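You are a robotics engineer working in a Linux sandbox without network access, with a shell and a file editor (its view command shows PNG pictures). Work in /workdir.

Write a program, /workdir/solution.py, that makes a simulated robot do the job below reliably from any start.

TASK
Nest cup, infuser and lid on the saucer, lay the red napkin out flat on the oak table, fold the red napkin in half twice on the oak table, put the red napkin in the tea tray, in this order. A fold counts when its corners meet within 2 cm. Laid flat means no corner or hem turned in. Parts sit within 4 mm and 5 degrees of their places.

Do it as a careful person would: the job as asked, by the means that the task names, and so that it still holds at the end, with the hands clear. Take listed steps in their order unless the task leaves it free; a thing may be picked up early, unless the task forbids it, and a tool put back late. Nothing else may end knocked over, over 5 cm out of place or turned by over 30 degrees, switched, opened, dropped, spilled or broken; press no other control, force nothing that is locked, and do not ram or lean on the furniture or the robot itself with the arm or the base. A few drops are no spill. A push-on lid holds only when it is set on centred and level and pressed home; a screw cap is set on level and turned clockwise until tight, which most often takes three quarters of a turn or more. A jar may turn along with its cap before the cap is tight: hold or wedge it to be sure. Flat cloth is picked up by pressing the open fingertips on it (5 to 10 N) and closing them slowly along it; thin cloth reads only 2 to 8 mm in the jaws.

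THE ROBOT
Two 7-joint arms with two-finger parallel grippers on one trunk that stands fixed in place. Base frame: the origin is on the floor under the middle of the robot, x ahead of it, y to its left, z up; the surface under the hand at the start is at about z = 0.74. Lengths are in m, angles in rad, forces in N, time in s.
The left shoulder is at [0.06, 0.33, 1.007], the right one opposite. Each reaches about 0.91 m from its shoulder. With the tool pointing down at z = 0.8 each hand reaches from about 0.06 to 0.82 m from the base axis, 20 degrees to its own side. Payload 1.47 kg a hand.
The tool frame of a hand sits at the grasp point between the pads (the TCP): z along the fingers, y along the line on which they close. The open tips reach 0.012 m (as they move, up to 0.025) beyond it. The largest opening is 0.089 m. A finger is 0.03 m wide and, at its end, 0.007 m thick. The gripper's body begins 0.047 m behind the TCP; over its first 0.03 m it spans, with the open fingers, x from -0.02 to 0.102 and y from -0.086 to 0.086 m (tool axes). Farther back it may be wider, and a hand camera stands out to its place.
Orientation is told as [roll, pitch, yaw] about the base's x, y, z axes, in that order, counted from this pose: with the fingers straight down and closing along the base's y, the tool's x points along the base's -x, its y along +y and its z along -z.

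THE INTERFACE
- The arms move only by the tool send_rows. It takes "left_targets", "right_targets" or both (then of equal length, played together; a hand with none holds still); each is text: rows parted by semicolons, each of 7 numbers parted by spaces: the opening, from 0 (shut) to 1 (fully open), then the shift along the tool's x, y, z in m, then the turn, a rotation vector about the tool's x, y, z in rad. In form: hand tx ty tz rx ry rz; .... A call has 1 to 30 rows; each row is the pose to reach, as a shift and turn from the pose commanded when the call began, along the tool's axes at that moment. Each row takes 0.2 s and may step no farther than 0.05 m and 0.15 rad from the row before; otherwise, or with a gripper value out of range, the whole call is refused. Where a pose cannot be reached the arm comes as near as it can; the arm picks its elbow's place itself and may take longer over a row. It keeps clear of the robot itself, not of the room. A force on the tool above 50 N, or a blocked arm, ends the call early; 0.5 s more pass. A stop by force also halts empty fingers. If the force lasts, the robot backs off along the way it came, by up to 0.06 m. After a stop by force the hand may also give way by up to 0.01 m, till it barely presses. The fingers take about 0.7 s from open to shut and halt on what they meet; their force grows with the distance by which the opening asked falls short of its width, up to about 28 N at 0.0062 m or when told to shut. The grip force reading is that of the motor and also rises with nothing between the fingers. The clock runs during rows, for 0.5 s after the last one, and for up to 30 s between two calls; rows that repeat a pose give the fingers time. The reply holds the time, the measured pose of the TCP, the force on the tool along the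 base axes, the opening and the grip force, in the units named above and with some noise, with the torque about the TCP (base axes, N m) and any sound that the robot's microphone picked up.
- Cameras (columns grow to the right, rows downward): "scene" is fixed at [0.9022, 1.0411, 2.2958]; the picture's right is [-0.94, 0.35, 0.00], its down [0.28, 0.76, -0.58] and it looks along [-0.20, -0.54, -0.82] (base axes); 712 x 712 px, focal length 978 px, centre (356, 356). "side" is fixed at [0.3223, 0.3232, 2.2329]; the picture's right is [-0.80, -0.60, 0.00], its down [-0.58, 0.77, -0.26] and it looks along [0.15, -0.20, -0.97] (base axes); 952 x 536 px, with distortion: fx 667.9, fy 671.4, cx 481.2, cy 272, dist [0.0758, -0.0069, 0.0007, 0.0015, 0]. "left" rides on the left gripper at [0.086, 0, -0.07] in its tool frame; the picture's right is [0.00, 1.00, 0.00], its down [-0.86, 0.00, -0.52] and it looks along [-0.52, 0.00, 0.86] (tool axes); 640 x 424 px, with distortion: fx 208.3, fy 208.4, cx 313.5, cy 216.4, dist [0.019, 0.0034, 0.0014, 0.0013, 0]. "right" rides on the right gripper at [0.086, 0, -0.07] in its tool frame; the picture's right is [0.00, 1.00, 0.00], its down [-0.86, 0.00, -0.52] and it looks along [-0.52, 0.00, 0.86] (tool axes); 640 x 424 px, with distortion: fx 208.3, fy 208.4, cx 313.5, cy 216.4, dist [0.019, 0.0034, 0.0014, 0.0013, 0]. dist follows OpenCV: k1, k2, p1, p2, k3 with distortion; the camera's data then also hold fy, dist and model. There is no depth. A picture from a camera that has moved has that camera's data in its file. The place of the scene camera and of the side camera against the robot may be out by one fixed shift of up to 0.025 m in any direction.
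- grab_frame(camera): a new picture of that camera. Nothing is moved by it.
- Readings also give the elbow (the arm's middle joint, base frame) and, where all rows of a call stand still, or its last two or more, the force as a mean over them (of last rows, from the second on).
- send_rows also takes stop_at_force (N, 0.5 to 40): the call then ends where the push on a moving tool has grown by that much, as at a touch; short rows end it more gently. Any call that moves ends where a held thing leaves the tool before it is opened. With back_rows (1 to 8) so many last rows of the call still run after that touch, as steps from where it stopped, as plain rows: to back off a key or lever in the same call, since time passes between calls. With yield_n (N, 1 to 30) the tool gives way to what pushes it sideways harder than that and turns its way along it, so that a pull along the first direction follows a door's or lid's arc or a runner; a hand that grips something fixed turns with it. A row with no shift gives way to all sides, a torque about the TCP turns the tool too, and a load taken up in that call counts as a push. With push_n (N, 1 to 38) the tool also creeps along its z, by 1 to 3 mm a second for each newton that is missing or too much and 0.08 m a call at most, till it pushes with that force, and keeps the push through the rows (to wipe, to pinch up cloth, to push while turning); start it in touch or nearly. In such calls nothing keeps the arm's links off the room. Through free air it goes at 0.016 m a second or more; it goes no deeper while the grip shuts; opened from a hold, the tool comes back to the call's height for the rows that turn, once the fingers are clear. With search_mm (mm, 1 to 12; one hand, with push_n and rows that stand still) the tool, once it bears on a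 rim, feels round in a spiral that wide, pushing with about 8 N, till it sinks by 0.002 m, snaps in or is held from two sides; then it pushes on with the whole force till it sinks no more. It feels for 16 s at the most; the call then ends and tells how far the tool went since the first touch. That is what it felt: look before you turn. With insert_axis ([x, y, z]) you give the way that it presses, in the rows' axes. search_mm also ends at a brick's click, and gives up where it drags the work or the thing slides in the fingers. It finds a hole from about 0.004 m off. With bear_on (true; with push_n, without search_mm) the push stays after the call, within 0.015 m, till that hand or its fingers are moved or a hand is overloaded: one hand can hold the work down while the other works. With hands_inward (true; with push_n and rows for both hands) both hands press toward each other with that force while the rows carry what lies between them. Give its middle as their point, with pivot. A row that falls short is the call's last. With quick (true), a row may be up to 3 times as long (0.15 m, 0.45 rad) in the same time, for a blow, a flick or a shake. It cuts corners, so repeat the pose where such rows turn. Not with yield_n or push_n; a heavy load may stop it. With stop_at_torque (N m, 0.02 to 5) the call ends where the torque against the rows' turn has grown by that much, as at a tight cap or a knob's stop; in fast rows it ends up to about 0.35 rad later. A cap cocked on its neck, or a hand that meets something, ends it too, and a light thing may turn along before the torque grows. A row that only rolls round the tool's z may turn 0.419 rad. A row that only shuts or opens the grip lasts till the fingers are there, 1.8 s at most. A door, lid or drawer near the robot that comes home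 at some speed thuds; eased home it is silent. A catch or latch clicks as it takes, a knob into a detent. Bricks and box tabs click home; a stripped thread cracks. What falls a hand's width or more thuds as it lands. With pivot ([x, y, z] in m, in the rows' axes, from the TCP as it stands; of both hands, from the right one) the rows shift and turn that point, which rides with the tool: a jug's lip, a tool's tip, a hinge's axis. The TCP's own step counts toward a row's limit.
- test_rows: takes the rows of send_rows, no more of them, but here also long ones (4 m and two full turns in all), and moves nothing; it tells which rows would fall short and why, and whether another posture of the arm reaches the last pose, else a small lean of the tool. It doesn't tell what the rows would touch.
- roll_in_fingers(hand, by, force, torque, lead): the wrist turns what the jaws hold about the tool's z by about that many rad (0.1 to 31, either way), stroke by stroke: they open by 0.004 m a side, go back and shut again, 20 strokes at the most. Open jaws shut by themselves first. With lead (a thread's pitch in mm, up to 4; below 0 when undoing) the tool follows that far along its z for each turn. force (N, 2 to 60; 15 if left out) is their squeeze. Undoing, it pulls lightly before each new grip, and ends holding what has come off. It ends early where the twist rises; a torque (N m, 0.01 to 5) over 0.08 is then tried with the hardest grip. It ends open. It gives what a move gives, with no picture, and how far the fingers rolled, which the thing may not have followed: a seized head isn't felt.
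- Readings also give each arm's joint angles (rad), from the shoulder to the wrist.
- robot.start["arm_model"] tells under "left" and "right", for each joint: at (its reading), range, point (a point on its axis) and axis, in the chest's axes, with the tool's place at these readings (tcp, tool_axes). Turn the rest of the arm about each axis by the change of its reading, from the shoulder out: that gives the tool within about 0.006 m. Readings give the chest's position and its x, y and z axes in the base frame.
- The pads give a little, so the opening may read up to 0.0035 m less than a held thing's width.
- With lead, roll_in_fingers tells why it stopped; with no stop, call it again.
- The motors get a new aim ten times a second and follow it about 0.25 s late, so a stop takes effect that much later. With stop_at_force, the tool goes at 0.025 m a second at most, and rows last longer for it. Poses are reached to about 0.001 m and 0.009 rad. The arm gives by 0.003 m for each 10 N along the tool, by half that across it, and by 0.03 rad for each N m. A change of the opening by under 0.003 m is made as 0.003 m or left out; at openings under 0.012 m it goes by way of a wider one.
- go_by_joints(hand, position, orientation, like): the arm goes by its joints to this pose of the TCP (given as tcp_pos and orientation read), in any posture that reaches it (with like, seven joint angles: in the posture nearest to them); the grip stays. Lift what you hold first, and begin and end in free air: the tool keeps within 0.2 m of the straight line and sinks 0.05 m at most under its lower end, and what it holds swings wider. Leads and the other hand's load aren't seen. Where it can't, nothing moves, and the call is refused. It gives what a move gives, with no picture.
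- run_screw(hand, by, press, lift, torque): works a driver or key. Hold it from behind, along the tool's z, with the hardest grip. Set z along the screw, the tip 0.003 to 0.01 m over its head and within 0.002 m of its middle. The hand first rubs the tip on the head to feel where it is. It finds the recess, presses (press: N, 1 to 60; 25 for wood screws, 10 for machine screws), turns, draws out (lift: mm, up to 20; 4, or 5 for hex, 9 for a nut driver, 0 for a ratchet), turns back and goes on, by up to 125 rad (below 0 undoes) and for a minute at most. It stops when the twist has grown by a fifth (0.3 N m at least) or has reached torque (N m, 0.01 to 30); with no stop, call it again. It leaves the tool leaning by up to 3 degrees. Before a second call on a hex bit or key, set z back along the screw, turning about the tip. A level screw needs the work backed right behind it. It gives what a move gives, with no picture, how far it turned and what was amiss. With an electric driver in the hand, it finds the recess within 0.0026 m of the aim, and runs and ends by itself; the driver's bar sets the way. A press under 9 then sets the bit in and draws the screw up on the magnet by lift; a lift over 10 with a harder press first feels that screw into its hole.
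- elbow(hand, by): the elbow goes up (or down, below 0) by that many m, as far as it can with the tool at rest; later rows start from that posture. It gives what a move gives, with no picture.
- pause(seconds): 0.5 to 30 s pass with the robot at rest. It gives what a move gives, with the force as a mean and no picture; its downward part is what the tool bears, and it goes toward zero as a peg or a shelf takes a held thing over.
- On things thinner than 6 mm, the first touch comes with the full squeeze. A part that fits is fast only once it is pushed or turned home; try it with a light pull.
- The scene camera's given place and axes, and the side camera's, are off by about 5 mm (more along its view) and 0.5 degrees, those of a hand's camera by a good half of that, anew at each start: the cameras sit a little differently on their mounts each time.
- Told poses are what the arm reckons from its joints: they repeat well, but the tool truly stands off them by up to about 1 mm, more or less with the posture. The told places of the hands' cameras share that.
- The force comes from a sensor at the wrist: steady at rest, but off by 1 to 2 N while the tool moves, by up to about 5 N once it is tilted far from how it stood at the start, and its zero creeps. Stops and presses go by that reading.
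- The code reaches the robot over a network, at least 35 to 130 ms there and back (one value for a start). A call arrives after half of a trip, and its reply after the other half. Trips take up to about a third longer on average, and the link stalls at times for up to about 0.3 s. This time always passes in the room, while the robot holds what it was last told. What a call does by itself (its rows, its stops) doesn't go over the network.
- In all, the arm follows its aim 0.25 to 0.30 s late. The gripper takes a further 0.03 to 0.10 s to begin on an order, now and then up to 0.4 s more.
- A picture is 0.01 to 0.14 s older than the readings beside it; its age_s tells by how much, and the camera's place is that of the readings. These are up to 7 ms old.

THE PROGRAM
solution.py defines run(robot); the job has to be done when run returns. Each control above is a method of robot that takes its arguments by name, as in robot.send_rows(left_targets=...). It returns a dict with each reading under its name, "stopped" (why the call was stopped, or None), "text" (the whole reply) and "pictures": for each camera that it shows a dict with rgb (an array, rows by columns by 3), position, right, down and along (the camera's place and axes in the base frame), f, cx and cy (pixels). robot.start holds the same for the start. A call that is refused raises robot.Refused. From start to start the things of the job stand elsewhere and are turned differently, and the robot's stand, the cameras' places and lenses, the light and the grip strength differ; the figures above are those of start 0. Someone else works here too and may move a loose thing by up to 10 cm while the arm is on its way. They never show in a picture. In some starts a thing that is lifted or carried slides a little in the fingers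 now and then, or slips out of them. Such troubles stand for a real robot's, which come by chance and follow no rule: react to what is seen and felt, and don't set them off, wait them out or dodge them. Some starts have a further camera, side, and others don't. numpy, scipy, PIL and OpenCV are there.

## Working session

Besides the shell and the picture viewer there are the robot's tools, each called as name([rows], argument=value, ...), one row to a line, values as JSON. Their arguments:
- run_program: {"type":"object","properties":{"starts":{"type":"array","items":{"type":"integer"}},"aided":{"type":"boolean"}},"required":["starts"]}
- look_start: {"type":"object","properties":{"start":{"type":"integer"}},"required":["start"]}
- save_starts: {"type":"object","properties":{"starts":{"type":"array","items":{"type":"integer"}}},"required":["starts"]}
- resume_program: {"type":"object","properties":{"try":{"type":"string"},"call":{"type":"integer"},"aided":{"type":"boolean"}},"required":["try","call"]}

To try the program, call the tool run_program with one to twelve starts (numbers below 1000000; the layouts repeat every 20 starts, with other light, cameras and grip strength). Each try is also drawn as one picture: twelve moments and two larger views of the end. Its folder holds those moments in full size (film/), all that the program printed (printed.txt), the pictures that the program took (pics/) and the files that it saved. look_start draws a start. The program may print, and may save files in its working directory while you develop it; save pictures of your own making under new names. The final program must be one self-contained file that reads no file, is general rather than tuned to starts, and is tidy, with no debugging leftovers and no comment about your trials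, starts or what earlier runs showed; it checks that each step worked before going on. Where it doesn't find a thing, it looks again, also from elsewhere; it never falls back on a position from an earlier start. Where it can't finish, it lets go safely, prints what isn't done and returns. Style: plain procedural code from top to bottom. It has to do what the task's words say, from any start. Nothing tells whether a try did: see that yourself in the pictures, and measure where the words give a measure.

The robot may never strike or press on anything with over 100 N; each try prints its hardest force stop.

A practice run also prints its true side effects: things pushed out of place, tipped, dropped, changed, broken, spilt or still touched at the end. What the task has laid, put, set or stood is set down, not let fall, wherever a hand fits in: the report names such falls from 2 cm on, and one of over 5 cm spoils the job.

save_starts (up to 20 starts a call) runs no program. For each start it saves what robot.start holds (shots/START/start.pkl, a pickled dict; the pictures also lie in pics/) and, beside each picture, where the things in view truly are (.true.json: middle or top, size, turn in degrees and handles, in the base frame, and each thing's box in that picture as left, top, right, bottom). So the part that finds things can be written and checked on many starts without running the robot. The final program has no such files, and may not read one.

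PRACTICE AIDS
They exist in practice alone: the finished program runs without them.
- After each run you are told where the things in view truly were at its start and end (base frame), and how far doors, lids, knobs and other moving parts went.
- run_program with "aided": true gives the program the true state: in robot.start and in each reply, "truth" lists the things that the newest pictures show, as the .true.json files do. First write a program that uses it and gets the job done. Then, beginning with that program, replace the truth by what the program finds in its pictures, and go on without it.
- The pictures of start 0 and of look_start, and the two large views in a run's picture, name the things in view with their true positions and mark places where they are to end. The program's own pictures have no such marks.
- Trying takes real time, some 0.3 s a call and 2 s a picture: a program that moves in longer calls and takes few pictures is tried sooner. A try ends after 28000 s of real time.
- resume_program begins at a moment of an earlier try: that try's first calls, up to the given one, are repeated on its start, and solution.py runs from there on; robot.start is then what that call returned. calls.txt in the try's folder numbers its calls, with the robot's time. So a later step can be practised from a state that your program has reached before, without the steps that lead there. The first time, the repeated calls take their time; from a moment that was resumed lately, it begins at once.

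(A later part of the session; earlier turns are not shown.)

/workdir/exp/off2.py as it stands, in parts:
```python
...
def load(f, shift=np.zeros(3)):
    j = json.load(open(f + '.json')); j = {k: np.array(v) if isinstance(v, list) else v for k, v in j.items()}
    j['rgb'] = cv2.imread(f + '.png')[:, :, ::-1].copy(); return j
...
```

```bash
cd /workdir; for d in runs/208_*; do echo "== $d $(head -c 150 $d/printed.txt | tr '\n' ' ')"; grep -E "verdict|roll corner|flat\?|  tow |carry|centre \[|RES (tow|end)|Trace|Error|stop:|draw|pair|drag|shake" $d/log.txt | sed -E 's/array//g; s/(pair|drag).*/\1/' | cut -c1-170 | awk '{ if ($3=="pair"||$3=="drag") {printf "%s ", $3} else print }' ; done
```

```text
== runs/208_start100 Stopped: time. Not done: fold it twice; put it in the tray. 
  41.5   46    stop: stopped in row 7 (right hand): the force on the tool changed by as much as was asked; the commanded pose now lies on the row's line, as far along as 
  70.9   77    stop: stopped in row 19 (right hand): the force on the tool changed by as much as was asked; the commanded pose now lies on the row's line, as far along as
  97.3  102    stop: stopped in row 8 (right hand): the force on the tool changed by as much as was asked; the commanded pose now lies on the row's line, as far along as 
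drag pair  203.1  334    flat? [0.331  0.3352 0.3332 0.3238] area 0.1108 out -0.0038 0.0052 [0.93, 0.95, 0.97, 0.91]
 266.6  495 RES verdict folds 1 in tray 0.358 mismatch 11.8 true [  4.  12. 324. 326. 336. 338.] lag [9. 0.] {}
 332.6  712 RES end a [-143 -129 -100 -141] s [141 139 122 107] z [1 1 3 2] max 48 tip [-20 137] 0.022 0.022
 340.3  721 RES verdict folds 2 in tray 0.293 mismatch inf true [14. 34. 34. 34. 44. 48.] lag [0. 0.] {}
 340.3  721 shake left [0.5935 0.2261] 0.87
 356.5  763    stop: stopped in row 3 (left hand): the held thing left the tool; the commanded pose is now the measured one {'left': ([0.5931, 0.1898, 0.7737])}
 365.8  776 RES verdict folds 2 in tray 0.293 mismatch inf true [13. 26. 28. 30. 38. 39.] lag [0. 0.] {'open': 1}
 365.8  776 shake left [0.5943 0.2249] 0.79
 398.2  842 RES verdict folds 2 in tray 0.293 mismatch inf true [12. 20. 21. 28. 39. 46.] lag [-4. 18.] {'open': 2}
 398.2  842 shake left [0.4206 0.1566] 0.75
pair pair pair pair  678.5 1589    flat? [0.3115 0.3265 0.3331 0.3292] area 0.1082 out -0.0052 0.0074 [0.98, 0.43, 0.96, 0.96]
 678.5 1589 roll corner left [0.5985 0.0675] depth 12.9
 700.7 1631    flat? [0.328  0.331  0.3278 0.3266] area 0.1102 out -0.0030 0.0056 [0.89, 0.96, 0.96, 0.95]
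== runs/208_start101 Stopped: time. Not done: lay the napkin flat; fold it twice; put it in the tray. 
  41.0   52    stop: stopped in row 8 (right hand): the force on the tool changed by as much as was asked; the commanded pose now lies on the row's line, as far along as 
  70.9   81    stop: stopped in row 19 (right hand): the force on the tool changed by as much as was asked; the commanded pose now lies on the row's line, as far along as
  97.2  107    stop: stopped in row 8 (right hand): the force on the tool changed by as much as was asked; the commanded pose now lies on the row's line, as far along as 
drag pair  180.4  316    stop: stopped in row 10 (left hand): the force on the tool changed by as much as was asked; the commanded pose now lies on the row's line, as far along as 
pair  236.8  461    stop: stopped in row 6 (left hand): the force on the tool changed by as much as was asked; the commanded pose now lies on the row's line, as far along as t
pair  311.6  645 roll corner left [ 0.577  -0.0086] depth 35.5
pair pair  406.1  833    stop: [('left hand out of reach, approached as far as the arm can', 'row 1 (row 1: joint 2, 4 at its end (1 is at the shoulder); short by 0.011 m and 0.0 r
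pair  474.3  986 roll corner left [0.3094 0.2181] depth 10.0
 495.6 1018    flat? [0.3342 0.3236 0.3152 0.3359] area 0.1077 out -0.0148 0.0075 [0.36, 0.96, 0.96, 0.93]
pair pair  618.1 1264    flat? [0.3275 0.3244 0.3304 0.3262] area 0.1080 out -0.0080 0.0095 [0.89, 0.96, 0.91, 0.72, 0.42]
 678.2 1405 RES verdict folds 1 in tray 0.476 mismatch 5.4 true [  3.   7. 326. 327. 330. 332.] lag [-0. -0.] {}
 742.7 1672 RES end a [-107  -95 -109 -112] s [130 151 139 138] z [3 2 9 3] max 24 tip [-19 134] 0.0226 0.0215
 756.7 1690 RES verdict folds 2 in tray 0.423 mismatch 22.5 true [ 7.  9. 11. 20. 21. 24.] lag [-5.  3.] {}
 756.7 1690 shake left [0.564  0.2166] 0.74
== runs/208_start102 Stopped: time. Not done: lay the napkin flat; fold it twice; put it in the tray. 
  40.3   40    stop: stopped in row 8 (right hand): the force on the tool changed by as much as was asked; the commanded pose now lies on the row's line, as far along as 
  69.0   66    stop: stopped in row 19 (right hand): the force on the tool changed by as much as was asked; the commanded pose now lies on the row's line, as far along as
  96.6   94    stop: stopped in row 8 (right hand): the force on the tool changed by as much as was asked; the commanded pose now lies on the row's line, as far along as 
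pair  173.6  240    flat? [0.3268 0.3247 0.3284 0.3299] area 0.1079 out -0.0055 0.0048 [0.92, 0.97, 0.96, 0.94]
 235.9  384 RES verdict folds 1 in tray 0.454 mismatch 6.0 true [  4.   6. 329. 331. 335. 337.] lag [1. 0.] {}
 299.9  595 RES end a [-163 -108  -97 -132] s [ 72 133 128 121] z [1 1 5 1] max 86 tip [-20 134] 0.0227 0.022
 308.9  604 RES verdict folds 2 in tray 0.375 mismatch inf true [13. 26. 35. 58. 82. 86.] lag [0. 0.] {}
 308.9  604 shake left [0.5887 0.201 ] 0.74
pair pair pair pair pair pair  647.2 1356    stop: stopped in row 6 (right hand): the force on the tool changed by as much as was asked; the commanded pose now lies on the row's line, as far along as 
pair pair  790.6 1675 roll corner left [0.585  0.2077] depth 38.1
pair == runs/208_start104 Stopped: time. Not done: lay the napkin flat; fold it twice; put it in the tray. 
  43.2   51    stop: stopped in row 8 (right hand): the force on the tool changed by as much as was asked; the commanded pose now lies on the row's line, as far along as 
  69.4   79    stop: stopped in row 19 (right hand): the force on the tool changed by as much as was asked; the commanded pose now lies on the row's line, as far along as
  93.5  103    stop: stopped in row 8 (right hand): the force on the tool changed by as much as was asked; the commanded pose now lies on the row's line, as far along as 
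drag pair pair  244.6  435    flat? [0.3326 0.3343 0.3265 0.33  ] area 0.1103 out -0.0071 0.0056 [0.96, 0.98, 0.92, 0.98]
 306.2  600 RES verdict folds 1 in tray 0.314 mismatch 7.1 true [  1.   3. 334. 335. 337. 338.] lag [2. 1.] {}
 368.6  828 RES end a [-126  -91  -91 -137] s [112  85 144 142] z [1 1 1 5] max 73 tip [-20 136] 0.0225 0.0216
 381.1  842 RES verdict folds 2 in tray 0.259 mismatch 24.7 true [32. 44. 47. 47. 59. 73.] lag [-2. -2.] {}
 381.1  842 shake left [0.5911 0.2237] 0.91
pair  455.2 1056    stop: stopped in row 7 (left hand): the force on the tool changed by as much as was asked; the commanded pose now lies on the row's line, as far along as t
pair  519.0 1216    stop: stopped in row 14 (right hand): the force on the tool changed by as much as was asked; the commanded pose now lies on the row's line, as far along as
pair  579.7 1358    stop: stopped in row 6 (left hand): the force on the tool changed by as much as was asked; the commanded pose now lies on the row's line, as far along as t
pair  635.9 1499    stop: stopped in row 11 (right hand): the force on the tool changed by as much as was asked; the commanded pose now lies on the row's line, as far along as
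pair  692.2 1632    stop: stopped in row 8 (right hand): the force on the tool changed by as much as was asked; the commanded pose now lies on the row's line, as far along as 
pair  756.1 1806    stop: stopped in row 11 (right hand): the force on the tool changed by as much as was asked; the commanded pose now lies on the row's line, as far along as
== runs/208_start106 Stopped: time. Not done: lay the napkin flat; fold it twice; put it in the tray. 
  43.3   41    stop: stopped in row 8 (right hand): the force on the tool changed by as much as was asked; the commanded pose now lies on the row's line, as far along as 
  71.0   66    stop: stopped in row 18 (right hand): the force on the tool changed by as much as was asked; the commanded pose now lies on the row's line, as far along as
  97.3   94    stop: stopped in row 7 (right hand): the force on the tool changed by as much as was asked; the commanded pose now lies on the row's line, as far along as 
drag pair  203.2  311 roll corner left [0.5919 0.07  ] depth 10.6
 224.9  342    flat? [0.328  0.3283 0.3317 0.3163] area 0.1079 out -0.0133 0.0077 [0.54, 0.95, 0.96, 0.94]
 224.9  342 roll corner left [0.3131 0.3349] depth 7.6
 246.1  372    flat? [0.3256 0.3287 0.3324 0.319 ] area 0.1081 out -0.0137 0.0093 [0.59, 0.95, 0.95, 0.93]
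pair  302.7  494    flat? [0.3028 0.3247 0.3359 0.3277] area 0.1076 out -0.0022 0.0122 [0.94, 0.95, 0.94, 0.57]
 302.7  494 roll corner left [0.5829 0.0826] depth 27.9
 324.0  530    flat? [0.3305 0.3319 0.3338 0.3261] area 0.1104 out -0.0036 0.0047 [0.93, 0.94, 0.93, 0.94]
 385.8  661 RES verdict folds 1 in tray 0.344 mismatch 11.5 true [  2.   7. 328. 330. 335. 337.] lag [ 4. -3.] {}
 454.6  871 RES end a [-130 -110 -139 -152] s [ 78 130 101  89] z [1 1 4 1] max 59 tip [-20 128] 0.0221 0.0221
 463.3  882 RES verdict folds 2 in tray 0.264 mismatch inf true [18. 25. 25. 41. 56. 59.] lag [0. 0.] {}
 463.3  882 shake left [0.5981 0.1906] 0.65
pair pair  612.7 1187    flat? [0.3293 0.3111 0.3269 0.327 ] area 0.1088 out -0.0047 0.0184 [0.85, 0.93, 0.85, 0.68, 0.66]
 612.7 1187 roll corner left [0.5876 0.3443] depth 13.1
 633.6 1214    flat? [0.3257 0.3112 0.3276 0.3287] area 0.1092 out -0.0041 0.0163 [0.93, 0.86, 0.81, 0.7, 0.68]
 633.6 1214 roll corner left [0.5908 0.35  ] depth 13.7
 654.7 1241    flat? [0.3231 0.3135 0.3287 0.3296] area 0.1096 out -0.0031 0.0152 [0.8, 0.93, 0.86, 0.68, 0.68]
pair  712.2 1358    flat? [0.3301 0.3245 0.3216 0.3364] area 0.1100 out -0.0032 0.0059 [0.95, 0.94, 0.9, 0.87]
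 712.2 1358 roll corner left [0.5969 0.3449] depth 7.3
 734.6 1388    flat? [0.3318 0.331  0.3279 0.3314] area 0.1112 out -0.0037 0.0049 [0.94, 0.95, 0.94, 0.83]
 788.2 1524 RES verdict folds 1 in tray 0.325 mismatch inf true [ 23.  63. 288. 303. 310. 327.] lag [0. 0.] {}
 788.2 1524 shake left [0.3005 0.0995] 0.93
pair  861.2 1719    stop: stopped in row 8 (left hand): the force on the tool changed by as much as was asked; the commanded pose now lies on the row's line, as far along as t
== runs/208_start108 Stopped: time. Not done: lay the napkin flat; fold it twice; put it in the tray. 
  42.4   55    stop: stopped in row 7 (right hand): the force on the tool changed by as much as was asked; the commanded pose now lies on the row's line, as far along as 
  69.2   82    stop: stopped in row 19 (right hand): the force on the tool changed by as much as was asked; the commanded pose now lies on the row's line, as far along as
  95.5  108    stop: stopped in row 7 (right hand): the force on the tool changed by as much as was asked; the commanded pose now lies on the row's line, as far along as 
drag pair pair  247.6  447    flat? [0.3324 0.3342 0.3352 0.3301] area 0.1116 out -0.0040 0.0035 [0.96, 0.94, 0.96, 0.92]
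 308.8  610 RES verdict folds 1 in tray 0.318 mismatch 12.8 true [  5.  17. 328. 332. 333. 337.] lag [ 3. -1.] {}
 370.4  817 RES end a [-157 -103 -106 -129] s [ 98 149 140 137] z [1 1 3 1] max 75 tip [-19 136] 0.0221 0.0221
 378.5  828 RES verdict folds 2 in tray 0.243 mismatch inf true [10. 23. 28. 49. 66. 75.] lag [0. 0.] {}
 378.5  828 shake left [0.5381 0.3617] 0.52
 399.2  879 RES verdict folds 2 in tray 0.246 mismatch inf true [ 7. 29. 31. 39. 68. 69.] lag [0. 0.] {'open': 1}
 399.2  879 shake left [0.5985 0.3246] 0.84
pair  482.1 1153    stop: stopped in row 10 (left hand): the held thing left the tool; the commanded pose is now the measured one {'left': ([0.5716, 0.4805, 0.7707]), 'right':
pair  532.5 1259    stop: stopped in row 6 (right hand): the force on the tool changed by as much as was asked; the commanded pose now lies on the row's line, as far along as 
pair pair  650.5 1579    stop: stopped in row 5 (right hand): the force on the tool changed by as much as was asked; the commanded pose now lies on the row's line, as far along as 
pair == runs/208_start109 Stopped: time. Not done: fold it twice; put it in the tray. 
  43.3   43    stop: stopped in row 8 (right hand): the force on the tool changed by as much as was asked; the commanded pose now lies on the row's line, as far along as 
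  70.5   70    stop: stopped in row 19 (right hand): the force on the tool changed by as much as was asked; the commanded pose now lies on the row's line, as far along as
  96.3   98    stop: stopped in row 7 (right hand): the force on the tool changed by as much as was asked; the commanded pose now lies on the row's line, as far along as 
drag pair  175.0  249    stop: stopped in row 4 (right hand): the force on the tool changed by as much as was asked; the commanded pose now lies on the row's line, as far along as 
pair  259.3  441    flat? [0.3289 0.3314 0.3292 0.3256] area 0.1091 out -0.0048 0.0074 [0.94, 0.92, 0.93, 0.92]
 311.5  581 RES verdict folds 1 in tray 0.408 mismatch 11.4 true [  1.   4. 332. 333. 336. 337.] lag [ 1. -3.] {}
 367.9  787 RES end a [-131 -122 -125 -133] s [121 123 118 117] z [1 1 3 1] max 13 tip [-20 140] 0.0223 0.022
 380.4  801 RES verdict folds 2 in tray 0.330 mismatch 14.2 true [ 5.  6.  7.  9.  9. 13.] lag [6. 1.] {}
 392.0  812 RES tow a [84 86 81 80] s [-83 -74 -77 -86] z [1 1 3 1] max 13 tip [364  23] 0.0223 0.0887
 392.0  812    tow 1.06 [ 0.1826 -0.9832] [ 0.39   -0.4189] -1.3229169933382745 3.3252149475896666 0
 432.0  940 RES end a [270 265 167 185] s [ 30  37 -74 -72] z [ 1  2 18 26] max 148 tip [408 780] 0.0223 0.0619
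 439.6  950 RES verdict folds 2 in tray 0.058 mismatch inf true [  9.  20. 135. 137. 147. 148.] lag [0. 0.] {'go on': 1}
 439.6  950 shake right [ 0.4422 -0.4859] 0.74
pair  503.1 1123    stop: [('left hand out of reach, approached as far as the arm can', 'row 11 (row 11: the arm would meet the other arm; short by 0.036 m and 0.052 rad)')] {
 503.9 1123    stop: [('left hand out of reach, approached as far as the arm can', 'row 1 (row 1: the arm would meet the other arm; short by 0.037 m and 0.017 rad)')] {'l
pair  520.0 1137    stop: [('left hand out of reach, approached as far as the arm can', 'row 11 (row 11: the arm would meet the other arm; short by 0.04 m and 0.052 rad)')] {'
 520.8 1137    stop: [('left hand out of reach, approached as far as the arm can', 'row 1 (row 1: the arm would meet the other arm; short by 0.026 m and 0.017 rad)')] {'l
pair  539.8 1153    stop: [('left hand out of reach, approached as far as the arm can', 'row 11 (row 11: the arm would meet the other arm; short by 0.039 m and 0.052 rad)')] {
 540.6 1154    stop: [('left hand out of reach, approached as far as the arm can', 'row 1 (row 1: the arm would meet the other arm; short by 0.036 m and 0.017 rad)')] {'l
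pair pair  658.5 1437    flat? [0.3319 0.3326 0.3324 0.3296] area 0.1106 out -0.0069 0.0050 [0.94, 0.96, 0.96, 0.92]
 716.5 1573 RES verdict folds 1 in tray 0.431 mismatch 15.4 true [  5.  14. 328. 332. 333. 337.] lag [3. 2.] {}
 774.6 1801 RES end a [-126 -115 -111 -128] s [126 135 132 127] z [ 1  2 15  1] max 23 tip [-20 138] 0.022 0.022
== runs/208_start112 Stopped: time. Not done: lay the napkin flat; fold it twice; put it in the tray. 
  42.1   48    stop: stopped in row 7 (right hand): the force on the tool changed by as much as was asked; the commanded pose now lies on the row's line, as far along as 
  69.0   78    stop: stopped in row 19 (right hand): the force on the tool changed by as much as was asked; the commanded pose now lies on the row's line, as far along as
  95.0  103    stop: stopped in row 7 (right hand): the force on the tool changed by as much as was asked; the commanded pose now lies on the row's line, as far along as 
drag pair  163.9  248    stop: [('right hand out of reach, approached as far as the arm can', 'row 6 (row 6: the arm would meet the other arm; short by 0.032 m and 0.0 rad)')] {'ri
 164.8  251    stop: [('right hand out of reach, approached as far as the arm can', 'row 1 (row 1: the arm would meet the other arm; short by 0.031 m and 0.0 rad)')] {'ri
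pair  229.9  403 roll corner left [ 0.6208 -0.0161] depth 12.3
pair  282.8  519    stop: stopped in row 5 (left hand): the force on the tool changed by as much as was asked; the commanded pose now lies on the row's line, as far along as t
pair pair  419.5  860 roll corner left [ 0.6118 -0.0379] depth 11.6
 441.6  898 roll corner left [ 0.6323 -0.0576] depth 8.8
pair  519.6 1053 roll corner left [0.3472 0.239 ] depth 10.2
 540.6 1086 roll corner left [0.348  0.2578] depth 11.6
pair  617.8 1222    flat? [0.336  0.3329 0.3316 0.3303] area 0.1115 out -0.0047 0.0058 [0.93, 0.95, 0.94, 0.96]
 684.8 1373 RES verdict folds 1 in tray 0.471 mismatch 9.2 true [  7.   8. 330. 336. 337. 343.] lag [-3. -1.] {}
 736.0 1570 RES end a [-126 -115 -163 -158] s [116  65  64 124] z [1 0 1 1] max 73 tip [-20 134] 0.0228 0.0219
 744.5 1581 RES verdict folds 2 in tray 0.397 mismatch inf true [33. 48. 52. 61. 64. 73.] lag [0. 0.] {}
 744.5 1581 shake left [0.6147 0.2125] 0.98
pair == runs/208_start113 Stopped: time. Not done: lay the napkin flat; fold it twice; put it in the tray. 
  40.3   39    stop: stopped in row 8 (right hand): the force on the tool changed by as much as was asked; the commanded pose now lies on the row's line, as far along as 
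  66.4   63    stop: stopped in row 19 (right hand): the force on the tool changed by as much as was asked; the commanded pose now lies on the row's line, as far along as
  91.6   88    stop: stopped in row 8 (right hand): the force on the tool changed by as much as was asked; the commanded pose now lies on the row's line, as far along as 
drag pair  167.5  236    stop: stopped in row 13 (right hand): the force on the tool changed by as much as was asked; the commanded pose now lies on the row's line, as far along as
pair  246.5  420    flat? [0.3331 0.336  0.3346 0.3118] area 0.1113 out -0.0032 0.0135 [0.96, 0.96, 0.92, 0.67]
 246.5  420 roll corner left [0.3345 0.0801] depth 10.0
 267.1  451    flat? [0.3322 0.3318 0.3304 0.3292] area 0.1104 out -0.0061 0.0050 [0.96, 0.96, 0.92, 0.84]
 325.1  590 RES verdict folds 1 in tray 0.375 mismatch 13.4 true [  7.  10. 324. 330. 334. 339.] lag [ 6. -1.] {}
 379.4  784 RES end a [-131 -117 -122 -134] s [126 126 128 125] z [1 1 3 1] max 17 tip [-20 140] 0.0224 0.022
 391.4  797 RES verdict folds 2 in tray 0.295 mismatch 14.6 true [ 3.  6.  9. 12. 15. 17.] lag [10. -0.] {}
 399.2  805 RES tow a [83 82 84 83] s [-86 -71 -77 -89] z [1 1 3 1] max 17 tip [359  18] 0.0224 0.0888
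 399.2  805    tow 0.38 [ 0.1881 -0.9822] [ 0.4285 -0.2852] -0.6600079289776608 3.3307917900046173 0
 432.1  907 RES end a [251 241 164 181] s [ -6   3 -79 -82] z [ 1  3 23 22] max 116 tip [667 333] 0.0224 0.062
 438.0  916 RES verdict folds 2 in tray 0.046 mismatch inf true [ 14.  18. 106. 106. 114. 116.] lag [0. 0.] {'go on': 1}
 438.0  916 shake right [ 0.5201 -0.3042] 0.73
pair pair  561.8 1199    stop: stopped in row 26 (right hand): the force on the tool changed by as much as was asked; the commanded pose now lies on the row's line, as far along as
pair  638.5 1379 roll corner left [0.5664 0.3214] depth 26.5
 658.6 1407    flat? [0.3238 0.3121 0.3272 0.3298] area 0.1081 out -0.0078 0.0165 [0.92, 0.93, 0.87, 0.79]
 658.6 1407 roll corner left [0.5798 0.3312] depth 20.6
 678.6 1434    flat? [0.323  0.3152 0.3275 0.3293] area 0.1086 out -0.0073 0.0173 [0.93, 0.92, 0.85, 0.78]
pair  729.0 1561    flat? [0.3332 0.3309 0.3151 0.3313] area 0.1105 out -0.0032 0.0159 [0.93, 0.93, 0.93, 0.76]
 729.0 1561 roll corner left [0.3443 0.343 ] depth 15.9
 750.1 1592    flat? [0.3319 0.3315 0.3136 0.333 ] area 0.1100 out -0.0036 0.0145 [0.93, 0.93, 0.93, 0.65]
 750.1 1592 roll corner left [0.3431 0.3436] depth 14.9
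 771.1 1625    flat? [0.3316 0.3323 0.3134 0.3325] area 0.1102 out -0.0033 0.0142 [0.94, 0.91, 0.93, 0.65]
pair  828.9 1755    flat? [0.3337 0.3269 0.3315 0.3166] area 0.1102 out -0.0097 0.0138 [0.96, 0.94, 0.87, 0.63]
 828.9 1755 roll corner left [0.3413 0.0908] depth 13.2
== runs/208_start114 Stopped: time. Not done: lay the napkin flat; fold it twice; put it in the tray. 
  40.6   48    stop: stopped in row 8 (right hand): the force on the tool changed by as much as was asked; the commanded pose now lies on the row's line, as far along as 
  66.1   76    stop: stopped in row 19 (right hand): the force on the tool changed by as much as was asked; the commanded pose now lies on the row's line, as far along as
  91.0  100    stop: stopped in row 8 (right hand): the force on the tool changed by as much as was asked; the commanded pose now lies on the row's line, as far along as 
drag pair  193.1  307    flat? [0.3342 0.296  0.3293 0.3316] area 0.1081 out -0.0048 0.0192 [0.94, 0.95, 0.93, 0.79]
 193.1  307 roll corner left [0.5708 0.0552] depth 19.0
 215.5  347    flat? [0.3185 0.3181 0.3298 0.3345] area 0.1079 out -0.0088 0.0064 [0.95, 0.92, 0.95, 0.85]
 215.5  347 roll corner left [0.5806 0.0461] depth 18.9
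 237.9  385    flat? [0.3204 0.3169 0.3299 0.3347] area 0.1084 out -0.0061 0.0070 [0.95, 0.94, 0.94, 0.87]
pair  268.8  464    stop: stopped in row 4 (left hand): the force on the tool changed by as much as was asked; the commanded pose now lies on the row's line, as far along as t
 295.5  548    flat? [0.3257 0.3063 0.3331 0.3362] area 0.1076 out -0.0060 0.0067 [0.94, 0.92, 0.94, 0.72]
 295.5  548 roll corner left [0.5989 0.0649] depth 14.5
 316.9  586    flat? [0.3235 0.3199 0.3315 0.3351] area 0.1091 out -0.0041 0.0068 [0.78, 0.91, 0.93, 0.94]
 316.9  586 roll corner left [0.613  0.0539] depth 11.3
 339.8  625    flat? [0.3224 0.3171 0.3291 0.334 ] area 0.1084 out -0.0039 0.0085 [0.8, 0.94, 0.91, 0.95]
pair pair  426.9  831    stop: stopped in row 3 (left hand): the force on the tool changed by as much as was asked; the commanded pose now lies on the row's line, as far along as t
pair  509.3 1033    flat? [0.3325 0.3305 0.3314 0.3185] area 0.1108 out -0.0069 0.0134 [0.95, 0.95, 0.94, 0.63]
 509.3 1033 roll corner left [0.3401 0.3277] depth 13.9
 530.0 1063    flat? [0.3319 0.3289 0.3337 0.3175] area 0.1111 out -0.0066 0.0167 [0.96, 0.95, 0.93, 0.63, 0.62]
 530.0 1063 roll corner left [0.339  0.3325] depth 12.6
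 551.0 1095    flat? [0.3323 0.329  0.3322 0.3201] area 0.1110 out -0.0065 0.0148 [0.96, 0.95, 0.94, 0.62, 0.62]
pair  615.7 1222    flat? [0.3263 0.3336 0.3333 0.3321] area 0.1120 out -0.0055 0.0102 [0.94, 0.95, 0.93, 0.78]
 682.0 1367 RES verdict folds 1 in tray 0.393 mismatch 33.3 true [  8.  23. 317. 325. 338. 346.] lag [ 1. -1.] {}
 682.0 1367 shake left [0.6218 0.293 ] 0.96
pair pair  803.4 1716    stop: stopped in row 6 (right hand): the force on the tool changed by as much as was asked; the commanded pose now lies on the row's line, as far along as 
== runs/208_start118 Stopped: time. Not done: fold it twice; put it in the tray. 
  47.3   44    stop: stopped in row 8 (right hand): the force on the tool changed by as much as was asked; the commanded pose now lies on the row's line, as far along as 
  73.2   67    stop: stopped in row 19 (right hand): the force on the tool changed by as much as was asked; the commanded pose now lies on the row's line, as far along as
  99.4   96    stop: stopped in row 8 (right hand): the force on the tool changed by as much as was asked; the commanded pose now lies on the row's line, as far along as 
drag drag pair pair pair  319.2  533 roll corner left [0.5804 0.3276] depth 27.9
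 342.2  570 roll corner left [0.5899 0.3376] depth 20.9
 364.8  604    flat? [0.3321 0.3007 0.3253 0.3334] area 0.1077 out -0.0211 0.0196 [0.93, 0.73, 0.92, 0.93]
pair  419.7  720    flat? [0.332  0.3328 0.3279 0.33  ] area 0.1103 out -0.0025 0.0054 [0.95, 0.97, 0.92, 0.96]
 470.6  837 RES verdict folds 1 in tray 0.352 mismatch 9.6 true [  4.   7. 329. 333. 335. 338.] lag [3. 3.] {}
 527.2 1014 RES end a [-155 -126 -101 -125] s [ 89 103 133 131] z [1 1 6 1] max 70 tip [-20 137] 0.022 0.022
 535.9 1023 RES verdict folds 2 in tray 0.263 mismatch inf true [25. 28. 32. 39. 51. 70.] lag [0. 0.] {}
 535.9 1023 shake left [0.6169 0.1816] 0.65
 563.4 1098    stop: stopped in row 11 (left hand): the held thing left the tool; the commanded pose is now the measured one {'left': ([0.3579, 0.1157, 0.7704])}
pair pair pair  747.0 1502 roll corner left [0.3221 0.3513] depth 11.0
 768.2 1540 roll corner left [0.5875 0.0722] depth 9.5
 791.8 1573    flat? [0.3292 0.3265 0.3201 0.3287] area 0.1076 out -0.0060 0.0060 [0.95, 0.96, 0.91, 0.94]
pair  830.7 1644    flat? [0.3302 0.323  0.3235 0.3325] area 0.1079 out -0.0052 0.0065 [0.88, 0.95, 0.92, 0.93]
== runs/208_start119 Stopped: time. Not done: lay the napkin flat; fold it twice; put it in the tray. 
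  39.0   38    stop: stopped in row 7 (right hand): the force on the tool changed by as much as was asked; the commanded pose now lies on the row's line, as far along as 
  67.1   62    stop: stopped in row 19 (right hand): the force on the tool changed by as much as was asked; the commanded pose now lies on the row's line, as far along as
  94.3   90    stop: stopped in row 7 (right hand): the force on the tool changed by as much as was asked; the commanded pose now lies on the row's line, as far along as 
pair  170.5  277    stop: stopped in row 4 (right hand): the held thing left the tool; the commanded pose is now the measured one {'left': ([0.5957, 0.394 , 0.838 ]), 'right':
pair pair pair pair  369.7  717    stop: stopped in row 3 (right hand): the force on the tool changed by as much as was asked; the commanded pose now lies on the row's line, as far along as 
pair  421.7  835    stop: stopped in row 3 (left hand): the held thing left the tool; the commanded pose is now the measured one {'right': ([0.5942, 0.1115, 0.772 ]), 'left': 
pair  476.1  948    stop: stopped in row 10 (right hand): the force on the tool changed by as much as was asked; the commanded pose now lies on the row's line, as far along as
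pair  534.0 1065    stop: stopped in row 3 (left hand): the force on the tool changed by as much as was asked; the commanded pose now lies on the row's line, as far along as t
 564.2 1135 roll corner left [0.5583 0.0987] depth 22.9
 585.3 1164    flat? [0.3242 0.3038 0.311  0.3276] area 0.1076 out -0.0039 0.0146 [0.87, 0.9, 0.73, 0.59]
pair  614.2 1211    stop: stopped in row 3 (left hand): the force on the tool changed by as much as was asked; the commanded pose now lies on the row's line, as far along as t
pair  673.9 1324    stop: stopped in row 10 (right hand): the held thing left the tool; the commanded pose is now the measured one {'left': ([0.5063, 0.2531, 1.0391]), 'right'
pair  730.7 1473    stop: stopped in row 7 (right hand): the force on the tool changed by as much as was asked; the commanded pose now lies on the row's line, as far along as 
pair pair 
```

```bash
cd /workdir; for d in runs/208_*; do awk -v d=${d:14} '/RES (start|tow) /{on=1; print "== " d} on&&/pinched|RES /{sub(/^ *[0-9.]+ +[0-9]+ +/,""); print substr($0,1,125)} /RES end/{on=0}' $d/log.txt; done; echo; echo 206; for d in runs/20[56]_*; do awk -v d=${d:5} '/RES start /{on=1; s=d} on&&/pinched/{s=s" "$4} on&&/RES deeper/{s=s" deep "$(NF-1)" "$NF} on&&/RES end/{match($0,/max [0-9]+/); print s, substr($0,RSTART,RLENGTH); on=0}' $d/log.txt; done
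```

```text
== 100
RES start a [-166 -168  158  170] s [79 76 80 78] z [1 1 1 1] max 338 tip [93 84] 0.0424 0.0424
pinched [0.002]
RES raised a [-140 -136  125  147] s [53 47 48 46] z [1 2 2 1] max 287 tip [ 1 98] 0.0356 0.002
RES pinch a [-140 -136   92  132] s [54 47 59 56] z [1 2 1 1] max 271 tip [-1 69] 0.0028 0.002
RES deeper a [-138 -137   88  129] s [47 42 61 57] z [1 2 1 1] max 267 tip [-1 69] 0.0028 0.0028
RES hang a [-186 -180 -212 -223] s [134 132 110  96] z [ 1  8 51 11] max 61 tip [-185  137] 0.0028 0.0028
RES down a [-142 -129  -99 -140] s [141 139 121 106] z [1 1 3 2] max 47 tip [  0 138] 0.0028 0.0028
RES end a [-143 -129 -100 -141] s [141 139 122 107] z [1 1 3 2] max 48 tip [-20 137] 0.022 0.022
== 101
RES start a [-166 -164  166  161] s [78 80 75 74] z [1 1 7 1] max 332 tip [93 84] 0.0429 0.0429
pinched [0.003]
RES raised a [-128 -126  134  130] s [63 65 58 57] z [1 1 7 1] max 263 tip [ 0 86] 0.0355 0.003
RES pinch a [-112 -110  109  108] s [68 70 68 66] z [1 1 6 1] max 222 tip [-2 66] 0.0033 0.003
RES deeper a [-106 -105  104  102] s [73 76 70 68] z [1 1 7 1] max 210 tip [-2 66] 0.0033 0.003
RES hang a [-188 -197 -203 -197] s [132 145 127 130] z [37 47 46 38] max 20 tip [-185  133] 0.0033 0.003
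RES down a [-106  -94 -105 -109] s [129 150 138 138] z [2 2 9 3] max 24 tip [  0 133] 0.0033 0.003
RES end a [-107  -95 -109 -112] s [130 151 139 138] z [3 2 9 3] max 24 tip [-19 134] 0.0226 0.0215
== 102
RES start a [-162 -168  167  169] s [85 86 78 77] z [1 2 4 1] max 337 tip [90 81] 0.0425 0.0428
pinched [0.002]
RES raised a [-142 -119  126  152] s [60 60 48 45] z [1 2 5 1] max 294 tip [ 0 86] 0.0355 0.002
RES pinch a [-138 -114  100  134] s [60 60 55 53] z [1 2 4 1] max 272 tip [ 1 69] 0.0027 0.002
RES deeper a [-135 -110   93  130] s [54 58 57 54] z [1 1 4 1] max 265 tip [ 0 69] 0.0027 0.0027
RES hang a [-179 -196 -212 -211] s [ 80 130 123 125] z [ 1 32 64 23] max 83 tip [-185  133] 0.0027 0.0027
RES down a [-163 -107  -93 -132] s [ 72 133 125 121] z [1 1 6 1] max 87 tip [  0 134] 0.0027 0.0027
RES end a [-163 -108  -97 -132] s [ 72 133 128 121] z [1 1 5 1] max 86 tip [-20 134] 0.0227 0.022
== 104
RES start a [-169 -168  166  169] s [79 79 83 82] z [1 1 5 4] max 338 tip [94 89] 0.0428 0.0428
pinched [0.0021]
RES raised a [-147  -99  111  150] s [55 58 53 52] z [1 2 2 4] max 296 tip [-1 86] 0.0359 0.0021
RES pinch a [-147  -98   92  135] s [55 57 54 57] z [1 2 2 4] max 282 tip [ 0 67] 0.0023 0.0021
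RES deeper a [-146 -103   88  133] s [55 61 57 59] z [1 1 2 4] max 279 tip [-1 67] 0.0023 0.0027
RES hang a [-177 -161 -201 -212] s [122  51 135 137] z [ 1  1 60 10] max 110 tip [-186  136] 0.0023 0.0027
RES down a [-126  -92  -88 -138] s [111  84 141 142] z [1 1 2 4] max 74 tip [  0 135] 0.0023 0.0027
RES end a [-126  -91  -91 -137] s [112  85 144 142] z [1 1 1 5] max 73 tip [-20 136] 0.0225 0.0216
== 106
RES start a [-162 -164  166  173] s [78 77 75 71] z [6 7 2 1] max 337 tip [89 78] 0.0429 0.0429
pinched [0.0021]
RES raised a [-151 -153  163  170] s [38 36 28 26] z [7 7 2 1] max 324 tip [ 0 85] 0.0356 0.0021
RES pinch a [-147 -132  135  147] s [38 54 41 36] z [9 7 1 1] max 294 tip [ 0 65] 0.0031 0.0021
RES deeper a [-142 -124  126  138] s [36 60 43 40] z [7 3 1 1] max 280 tip [-1 65] 0.0031 0.0029
RES hang a [-168 -164 -200 -182] s [ 86 119  95  82] z [ 5 22 11  1] max 46 tip [-185  129] 0.0029 0.0029
RES down a [-129 -108 -138 -151] s [ 78 131 102  90] z [1 1 7 1] max 59 tip [  0 130] 0.0031 0.0031
RES end a [-130 -110 -139 -152] s [ 78 130 101  89] z [1 1 4 1] max 59 tip [-20 128] 0.0221 0.0221
== 108
RES start a [-168 -163  164  169] s [81 71 84 84] z [ 1 14  3  1] max 337 tip [89 86] 0.0424 0.0428
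pinched [0.0019]
RES raised a [-147 -134  142  156] s [52 42 46 44] z [ 1 13  3  1] max 302 tip [ 0 86] 0.0352 0.0019
RES pinch a [-144 -125  112  132] s [52 40 58 56] z [ 1 14  3  1] max 276 tip [ 2 69] 0.0029 0.0019
RES deeper a [-143 -115  108  129] s [51 50 60 57] z [ 1 14  3  1] max 272 tip [ 2 70] 0.0029 0.0029
RES hang a [-171 -186 -218 -199] s [101 128 125 131] z [ 1 27 45 18] max 69 tip [-185  135] 0.0029 0.0029
RES down a [-157 -102 -107 -130] s [ 98 149 140 137] z [1 1 3 1] max 75 tip [  0 136] 0.0029 0.0029
RES end a [-157 -103 -106 -129] s [ 98 149 140 137] z [1 1 3 1] max 75 tip [-19 136] 0.0221 0.0221
== 109
RES start a [-169 -168  164  168] s [78 78 75 75] z [1 2 1 1] max 337 tip [86 73] 0.0425 0.0428
pinched [0.0029]
RES raised a [-144 -142  135  139] s [63 62 60 59] z [1 2 1 1] max 283 tip [ 1 88] 0.0356 0.0029
RES pinch a [-134 -131  119  125] s [67 66 65 63] z [1 2 1 1] max 259 tip [-2 73] 0.004 0.0029
RES deeper a [-124 -122  108  114] s [61 62 64 63] z [1 2 1 1] max 238 tip [-1 73] 0.0036 0.0029
RES hang a [-180 -176 -193 -193] s [117 117 114 109] z [15 20 30 16] max 21 tip [-185  139] 0.0032 0.0029
RES down a [-130 -121 -124 -133] s [121 124 119 117] z [1 1 3 1] max 13 tip [  0 140] 0.0036 0.0029
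RES end a [-131 -122 -125 -133] s [121 123 118 117] z [1 1 3 1] max 13 tip [-20 140] 0.0223 0.022
== 109
RES tow a [84 86 81 80] s [-83 -74 -77 -86] z [1 1 3 1] max 13 tip [364  23] 0.0223 0.0887
pinched [0.0121]
RES pinch a [86 88 84 82] s [-83 -74 -78 -87] z [1 1 3 1] max 13 tip [364  23] 0.0223 0.0121
RES down a [233 231 124 145] s [ 30  38 -72 -71] z [32 27 11 10] max 154 tip [408 780] 0.0223 0.0115
RES open a [233 231 124 145] s [ 30  38 -72 -72] z [32 27 11 10] max 154 tip [408 780] 0.0223 0.0619
RES end a [270 265 167 185] s [ 30  37 -74 -72] z [ 1  2 18 26] max 148 tip [408 780] 0.0223 0.0619
== 109
RES start a [-171 -167  161  166] s [81 84 80 81] z [ 1  1 14  1] max 337 tip [89 83] 0.0425 0.0425
pinched [0.0029]
RES raised a [-140 -135  133  140] s [63 66 63 64] z [ 1  1 14  1] max 280 tip [ 0 88] 0.0356 0.0029
RES pinch a [-114 -110   99  113] s [72 75 77 75] z [ 1  1 13  1] max 227 tip [-1 71] 0.0032 0.0029
RES deeper a [-113 -110   96  110] s [71 74 73 70] z [ 1  1 14  1] max 223 tip [-2 71] 0.0032 0.0032
RES hang a [-187 -189 -213 -192] s [128 137 132 126] z [25 34 47 26] max 34 tip [-185  137] 0.0032 0.0032
RES down a [-125 -113 -109 -126] s [127 135 132 127] z [ 1  1 15  1] max 23 tip [  0 137] 0.0032 0.0032
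RES end a [-126 -115 -111 -128] s [126 135 132 127] z [ 1  2 15  1] max 23 tip [-20 138] 0.022 0.022
== 112
RES start a [-171 -164  172  166] s [80 83 80 83] z [2 2 1 1] max 343 tip [92 87] 0.0423 0.0428
pinched [0.002]
RES raised a [-154 -129  128  142] s [51 56 55 57] z [1 1 2 1] max 296 tip [ 0 87] 0.0355 0.002
RES pinch a [-152 -127  125  142] s [52 57 54 55] z [1 1 2 1] max 295 tip [-1 73] 0.0015 0.002
RES deeper a [-150 -113  128  145] s [53 57 58 58] z [2 2 2 1] max 295 tip [ 0 73] 0.0015 0.002
RES hang a [-148 -145 -189 -159] s [125  64  80 129] z [ 1 14  1  2] max 67 tip [-186  136] 0.0015 0.002
RES down a [-126 -115 -163 -158] s [116  65  64 124] z [1 1 2 1] max 73 tip [ -1 135] 0.0015 0.002
RES end a [-126 -115 -163 -158] s [116  65  64 124] z [1 0 1 1] max 73 tip [-20 134] 0.0228 0.0219
== 113
RES start a [-169 -164  161  170] s [82 77 83 83] z [1 2 2 1] max 339 tip [91 89] 0.0428 0.0424
pinched [0.0029]
RES raised a [-142 -136  134  143] s [64 58 63 63] z [1 2 2 1] max 285 tip [ 1 87] 0.0356 0.0029
RES pinch a [-131 -124  117  128] s [68 62 69 68] z [1 2 1 1] max 259 tip [ 1 72] 0.0044 0.0029
RES deeper a [-124 -117  109  113] s [65 59 67 67] z [1 2 2 1] max 237 tip [-1 73] 0.0036 0.0029
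RES hang a [-190 -188 -203 -200] s [124 124 126 119] z [13 26 32 14] max 23 tip [-186  141] 0.0032 0.0029
RES down a [-129 -115 -119 -132] s [126 127 128 126] z [1 1 3 2] max 17 tip [  0 141] 0.0036 0.0029
RES end a [-131 -117 -122 -134] s [126 126 128 125] z [1 1 3 1] max 17 tip [-20 140] 0.0224 0.022
== 113
RES tow a [83 82 84 83] s [-86 -71 -77 -89] z [1 1 3 1] max 17 tip [359  18] 0.0224 0.0888
pinched [0.012]
RES pinch a [91 90 92 90] s [-83 -68 -74 -86] z [1 1 3 1] max 17 tip [359  19] 0.0224 0.012
RES down a [228 221 126 146] s [  8  18 -73 -79] z [43 37 13 11] max 134 tip [666 333] 0.0224 0.0116
RES open a [228 221 128 148] s [  8  18 -75 -80] z [43 38 13 11] max 134 tip [666 333] 0.0224 0.062
RES end a [251 241 164 181] s [ -6   3 -79 -82] z [ 1  3 23 22] max 116 tip [667 333] 0.0224 0.062
== 118
RES start a [-168 -164  165  171] s [80 79 79 80] z [3 4 4 1] max 338 tip [93 88] 0.042 0.042
pinched [0.002]
RES raised a [-143 -130  144  159] s [48 47 40 39] z [6 2 4 1] max 302 tip [ 0 88] 0.0352 0.002
RES pinch a [-142 -129   99  122] s [48 47 60 62] z [6 2 5 1] max 265 tip [ 3 68] 0.0032 0.002
RES deeper a [-139 -124   95  119] s [35 36 62 65] z [6 2 5 1] max 260 tip [ 2 68] 0.0032 0.0028
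RES hang a [-176 -188 -207 -187] s [ 88  99 133 128] z [ 1 10 55 23] max 77 tip [-185  137] 0.0032 0.0028
RES down a [-155 -126 -100 -124] s [ 89 105 133 131] z [1 1 6 1] max 71 tip [  0 137] 0.0032 0.0028
RES end a [-155 -126 -101 -125] s [ 89 103 133 131] z [1 1 6 1] max 70 tip [-20 137] 0.022 0.022

206
205_start41 [0.0022] deep 0.0022 0.003 max 38
205_start42 [0.0015] max 335
205_start44 [0.0029] deep 0.0032 0.0029 max 13
205_start45 [0.0031] deep 0.0031 0.0031 max 19
205_start46 [0.0029] deep 0.0031 0.0031 max 20
205_start48 [0.0029] deep 0.0032 0.0035 max 13
205_start49 [0.0028] deep 0.0032 0.0028 max 16
205_start49 [0.0036] deep 0.0032 0.0032 max 23
205_start50 [0.0027] deep 0.0032 0.0032 max 16
205_start52 [0.002] max 337
205_start52 [0.0027] deep 0.0032 0.0027 max 22
205_start53 [0.0027] deep 0.0032 0.0032 max 23
205_start56 [0.0029] deep 0.0033 0.0029 max 24
206_start60 [0.0029] deep 0.0036 0.0029 max 18
206_start60 [0.0029] deep 0.0032 0.0032 max 25
206_start60 [0.0032] deep 0.0032 0.0032 max 13
206_start63 [0.002] max 334
206_start63 max 334
206_start63 [0.0036] deep 0.0028 0.0028 max 56
206_start63 [0.002] max 331
206_start63 [0.002] max 335
206_start67 [0.002] max 332
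206_start67 [0.0024] max 334
206_start69 [0.0048] deep 0.0032 0.0032 max 14
206_start69 [0.0027] deep 0.0027 0.0027 max 24
206_start71 [0.002] max 338
206_start71 [0.0027] deep 0.0031 0.0027 max 21
206_start71 [0.002] max 339
206_start71 [0.0027] deep 0.0031 0.0027 max 53
206_start71 [0.0031] deep 0.0031 0.0031 max 26
206_start74 [0.0036] deep 0.0032 0.0032 max 15
206_start74 [0.0029] deep 0.0032 0.0029 max 12
206_start75 [0.0027] deep 0.0034 0.0027 max 17
206_start75 [0.0023] max 336
206_start75 [0.0023] max 335
206_start75 [0.0015] max 336
206_start75 max 336
206_start75 [0.0027] deep 0.0027 0.0027 max 25
206_start76 [0.0032] deep 0.0032 0.0032 max 38
206_start76 [0.0027] deep 0.0032 0.0032 max 18
206_start77 [0.0035] deep 0.004 0.0027 max 12
206_start77 [0.0035] deep 0.0035 0.0032 max 18
206_start78 [0.0019] max 335
206_start78 [0.0023] max 338
206_start78 [0.0027] deep 0.003 0.0027 max 20
206_start79 [0.0027] deep 0.0032 0.0027 max 9
```

```bash
cd /workdir; for s in 109 113; do d=runs/208_start$s; awk '$2>395 && $2<425 && /grab_frame/' $d/calls.txt | tr '\n' ';'; echo; done; ls runs/208_start113/pics | grep png | tr '\n' ' ' | cut -c1-2500; echo; grep -n "RES pinch\|RES tow\|RES down\|RES open" runs/208_start1{09,13}/log.txt | cut -c1-70
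```

```text
252 396.0 s grab_frame;260 407.3 s grab_frame;261 407.4 s grab_frame;265 420.6 s grab_frame;268 422.8 s grab_frame;269 422.9 s grab_frame;
254 395.1 s grab_frame;256 397.6 s grab_frame;258 399.4 s grab_frame;261 402.5 s grab_frame;268 413.1 s grab_frame;269 413.1 s grab_frame;272 421.2 s grab_frame;275 423.2 s grab_frame;276 423.3 s grab_frame;
000_left.png 000_right.png 000_scene.png 000_side.png 005_right.png 007_right.png 010_left.png 012_left.png 016_right.png 019_right.png 022_right.png 026_right.png 032_right.png 040_right.png 042_right.png 046_right.png 049_right.png 054_right.png 062_right.png 064_right.png 068_right.png 071_right.png 078_right.png 085_right.png 087_right.png 091_left.png 092_scene.png 095_left.png 111_left.png 112_scene.png 116_right.png 121_left.png 148_left.png 149_scene.png 152_right.png 156_left.png 180_left.png 181_scene.png 187_left.png 196_left.png 197_scene.png 198_scene.png 201_left.png 204_right.png 225_left.png 226_scene.png 227_scene.png 229_left.png 230_scene.png 231_scene.png 233_left.png 234_scene.png 235_scene.png 237_scene.png 238_scene.png 241_left.png 244_right.png 251_scene.png 253_left.png 255_scene.png 256_left.png 257_right.png 260_scene.png 261_right.png 264_scene.png 265_left.png 267_scene.png 268_left.png 272_scene.png 277_left.png 278_scene.png 279_scene.png 281_left.png 282_scene.png 283_scene.png 285_scene.png 288_right.png 290_right.png 292_scene.png 295_right.png 302_scene.png 303_right.png 306_scene.png 309_scene.png 310_right.png 315_scene.png 316_right.png 321_right.png 322_scene.png 323_scene.png 324_scene.png 327_right.png 346_left.png 347_scene.png 351_right.png 355_left.png 372_left.png 373_scene.png 377_right.png 381_left.png 403_left.png 404_scene.png 408_right.png 412_left.png 433_left.png 434_scene.png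 440_left.png 448_left.png 449_scene.png 455_left.png 463_left.png 464_scene.png 467_right.png 471_left.png 491_left.png 492_scene.png 498_left.png 506_left.png 507_scene.png 513_left.png 521_left.png 522_scene.png 525_right.png 529_left.png 551_left.png 552_scene.png 558_left.png 

runs/208_start109/log.txt:81: 345.2  669 RES pinch a [-134 -131  119  
runs/208_start109/log.txt:85: 362.0  768 RES down a [-130 -121 -124 -1
runs/208_start109/log.txt:93: 392.0  812 RES tow a [84 86 81 80] s [-8
runs/208_start109/log.txt:100: 407.2  856 RES pinch a [86 88 84 82] s 
runs/208_start109/log.txt:101: 420.5  909 RES down a [233 231 124 145]
runs/208_start109/log.txt:102: 422.6  917 RES open a [233 231 124 145]
runs/208_start109/log.txt:170: 747.8 1667 RES pinch a [-114 -110   99 
runs/208_start109/log.txt:174: 768.5 1788 RES down a [-125 -113 -109 -
runs/208_start113/log.txt:82: 353.3  663 RES pinch a [-131 -124  117  
runs/208_start113/log.txt:86: 373.9  770 RES down a [-129 -115 -119 -1
runs/208_start113/log.txt:94: 399.2  805 RES tow a [83 82 84 83] s [-8
runs/208_start113/log.txt:101: 413.0  842 RES pinch a [91 90 92 90] s 
runs/208_start113/log.txt:102: 421.1  875 RES down a [228 221 126 146]
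runs/208_start113/log.txt:103: 423.2  883 RES open a [228 221 128 148]
```

```bash
cd /workdir; ls runs/208_start109/pics | grep png | awk -F_ '$1>265 && $1<325' | tr '\n' ' '; python - <<'E'
import cv2, json, numpy as np, glob
def crop(d,f,xy):
    j=json.load(open(f'{d}/pics/{f}_scene.json')); im=cv2.imread(f'{d}/pics/{f}_scene.png')
    q=np.array([*xy,0.76])-j['position']; z=q@j['along']; u=int(j['cx']+j['f']*(q@j['right'])/z); v=int(j['cy']+j['f']*(q@j['down'])/z)
    return cv2.resize(im[v-70:v+70,u-80:u+80],None,fx=2.5,fy=2.5,interpolation=cv2.INTER_CUBIC)
hand=lambda d,f: cv2.resize(cv2.imread(f'{d}/pics/{f}_right.png')[60:410,120:520],(400,350))
d='runs/208_start113'
ims=[hand(d,'295'),hand(d,'303'),crop(d,'302',(0.53,0.08)),crop(d,'306',(0.46,-0.24)),hand(d,'310'),hand(d,'316'),crop(d,'322',(0.46,-0.22)),hand('runs/207_start31','270')]
d='runs/208_start109'
fs=[f.split('/')[-1][:3] for f in sorted(glob.glob(d+'/pics/*_right.png')) if 280<int(f.split('/')[-1][:3])<320]
ims+=[hand(d,f) for f in fs[-5:-1]]
cv2.imwrite('/workdir/view/m.png',np.vstack([np.hstack(ims[k:k+4]) for k in range(0,12,4)]))
E
```

```text
266_left.png 267_scene.png 268_scene.png 270_left.png 271_scene.png 272_scene.png 274_scene.png 277_right.png 279_right.png 282_scene.png 285_right.png 293_scene.png 294_right.png 298_scene.png 301_scene.png 302_right.png 307_scene.png 308_right.png 313_right.png 315_right.png 316_scene.png 317_scene.png 318_scene.png 321_right.png 
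```

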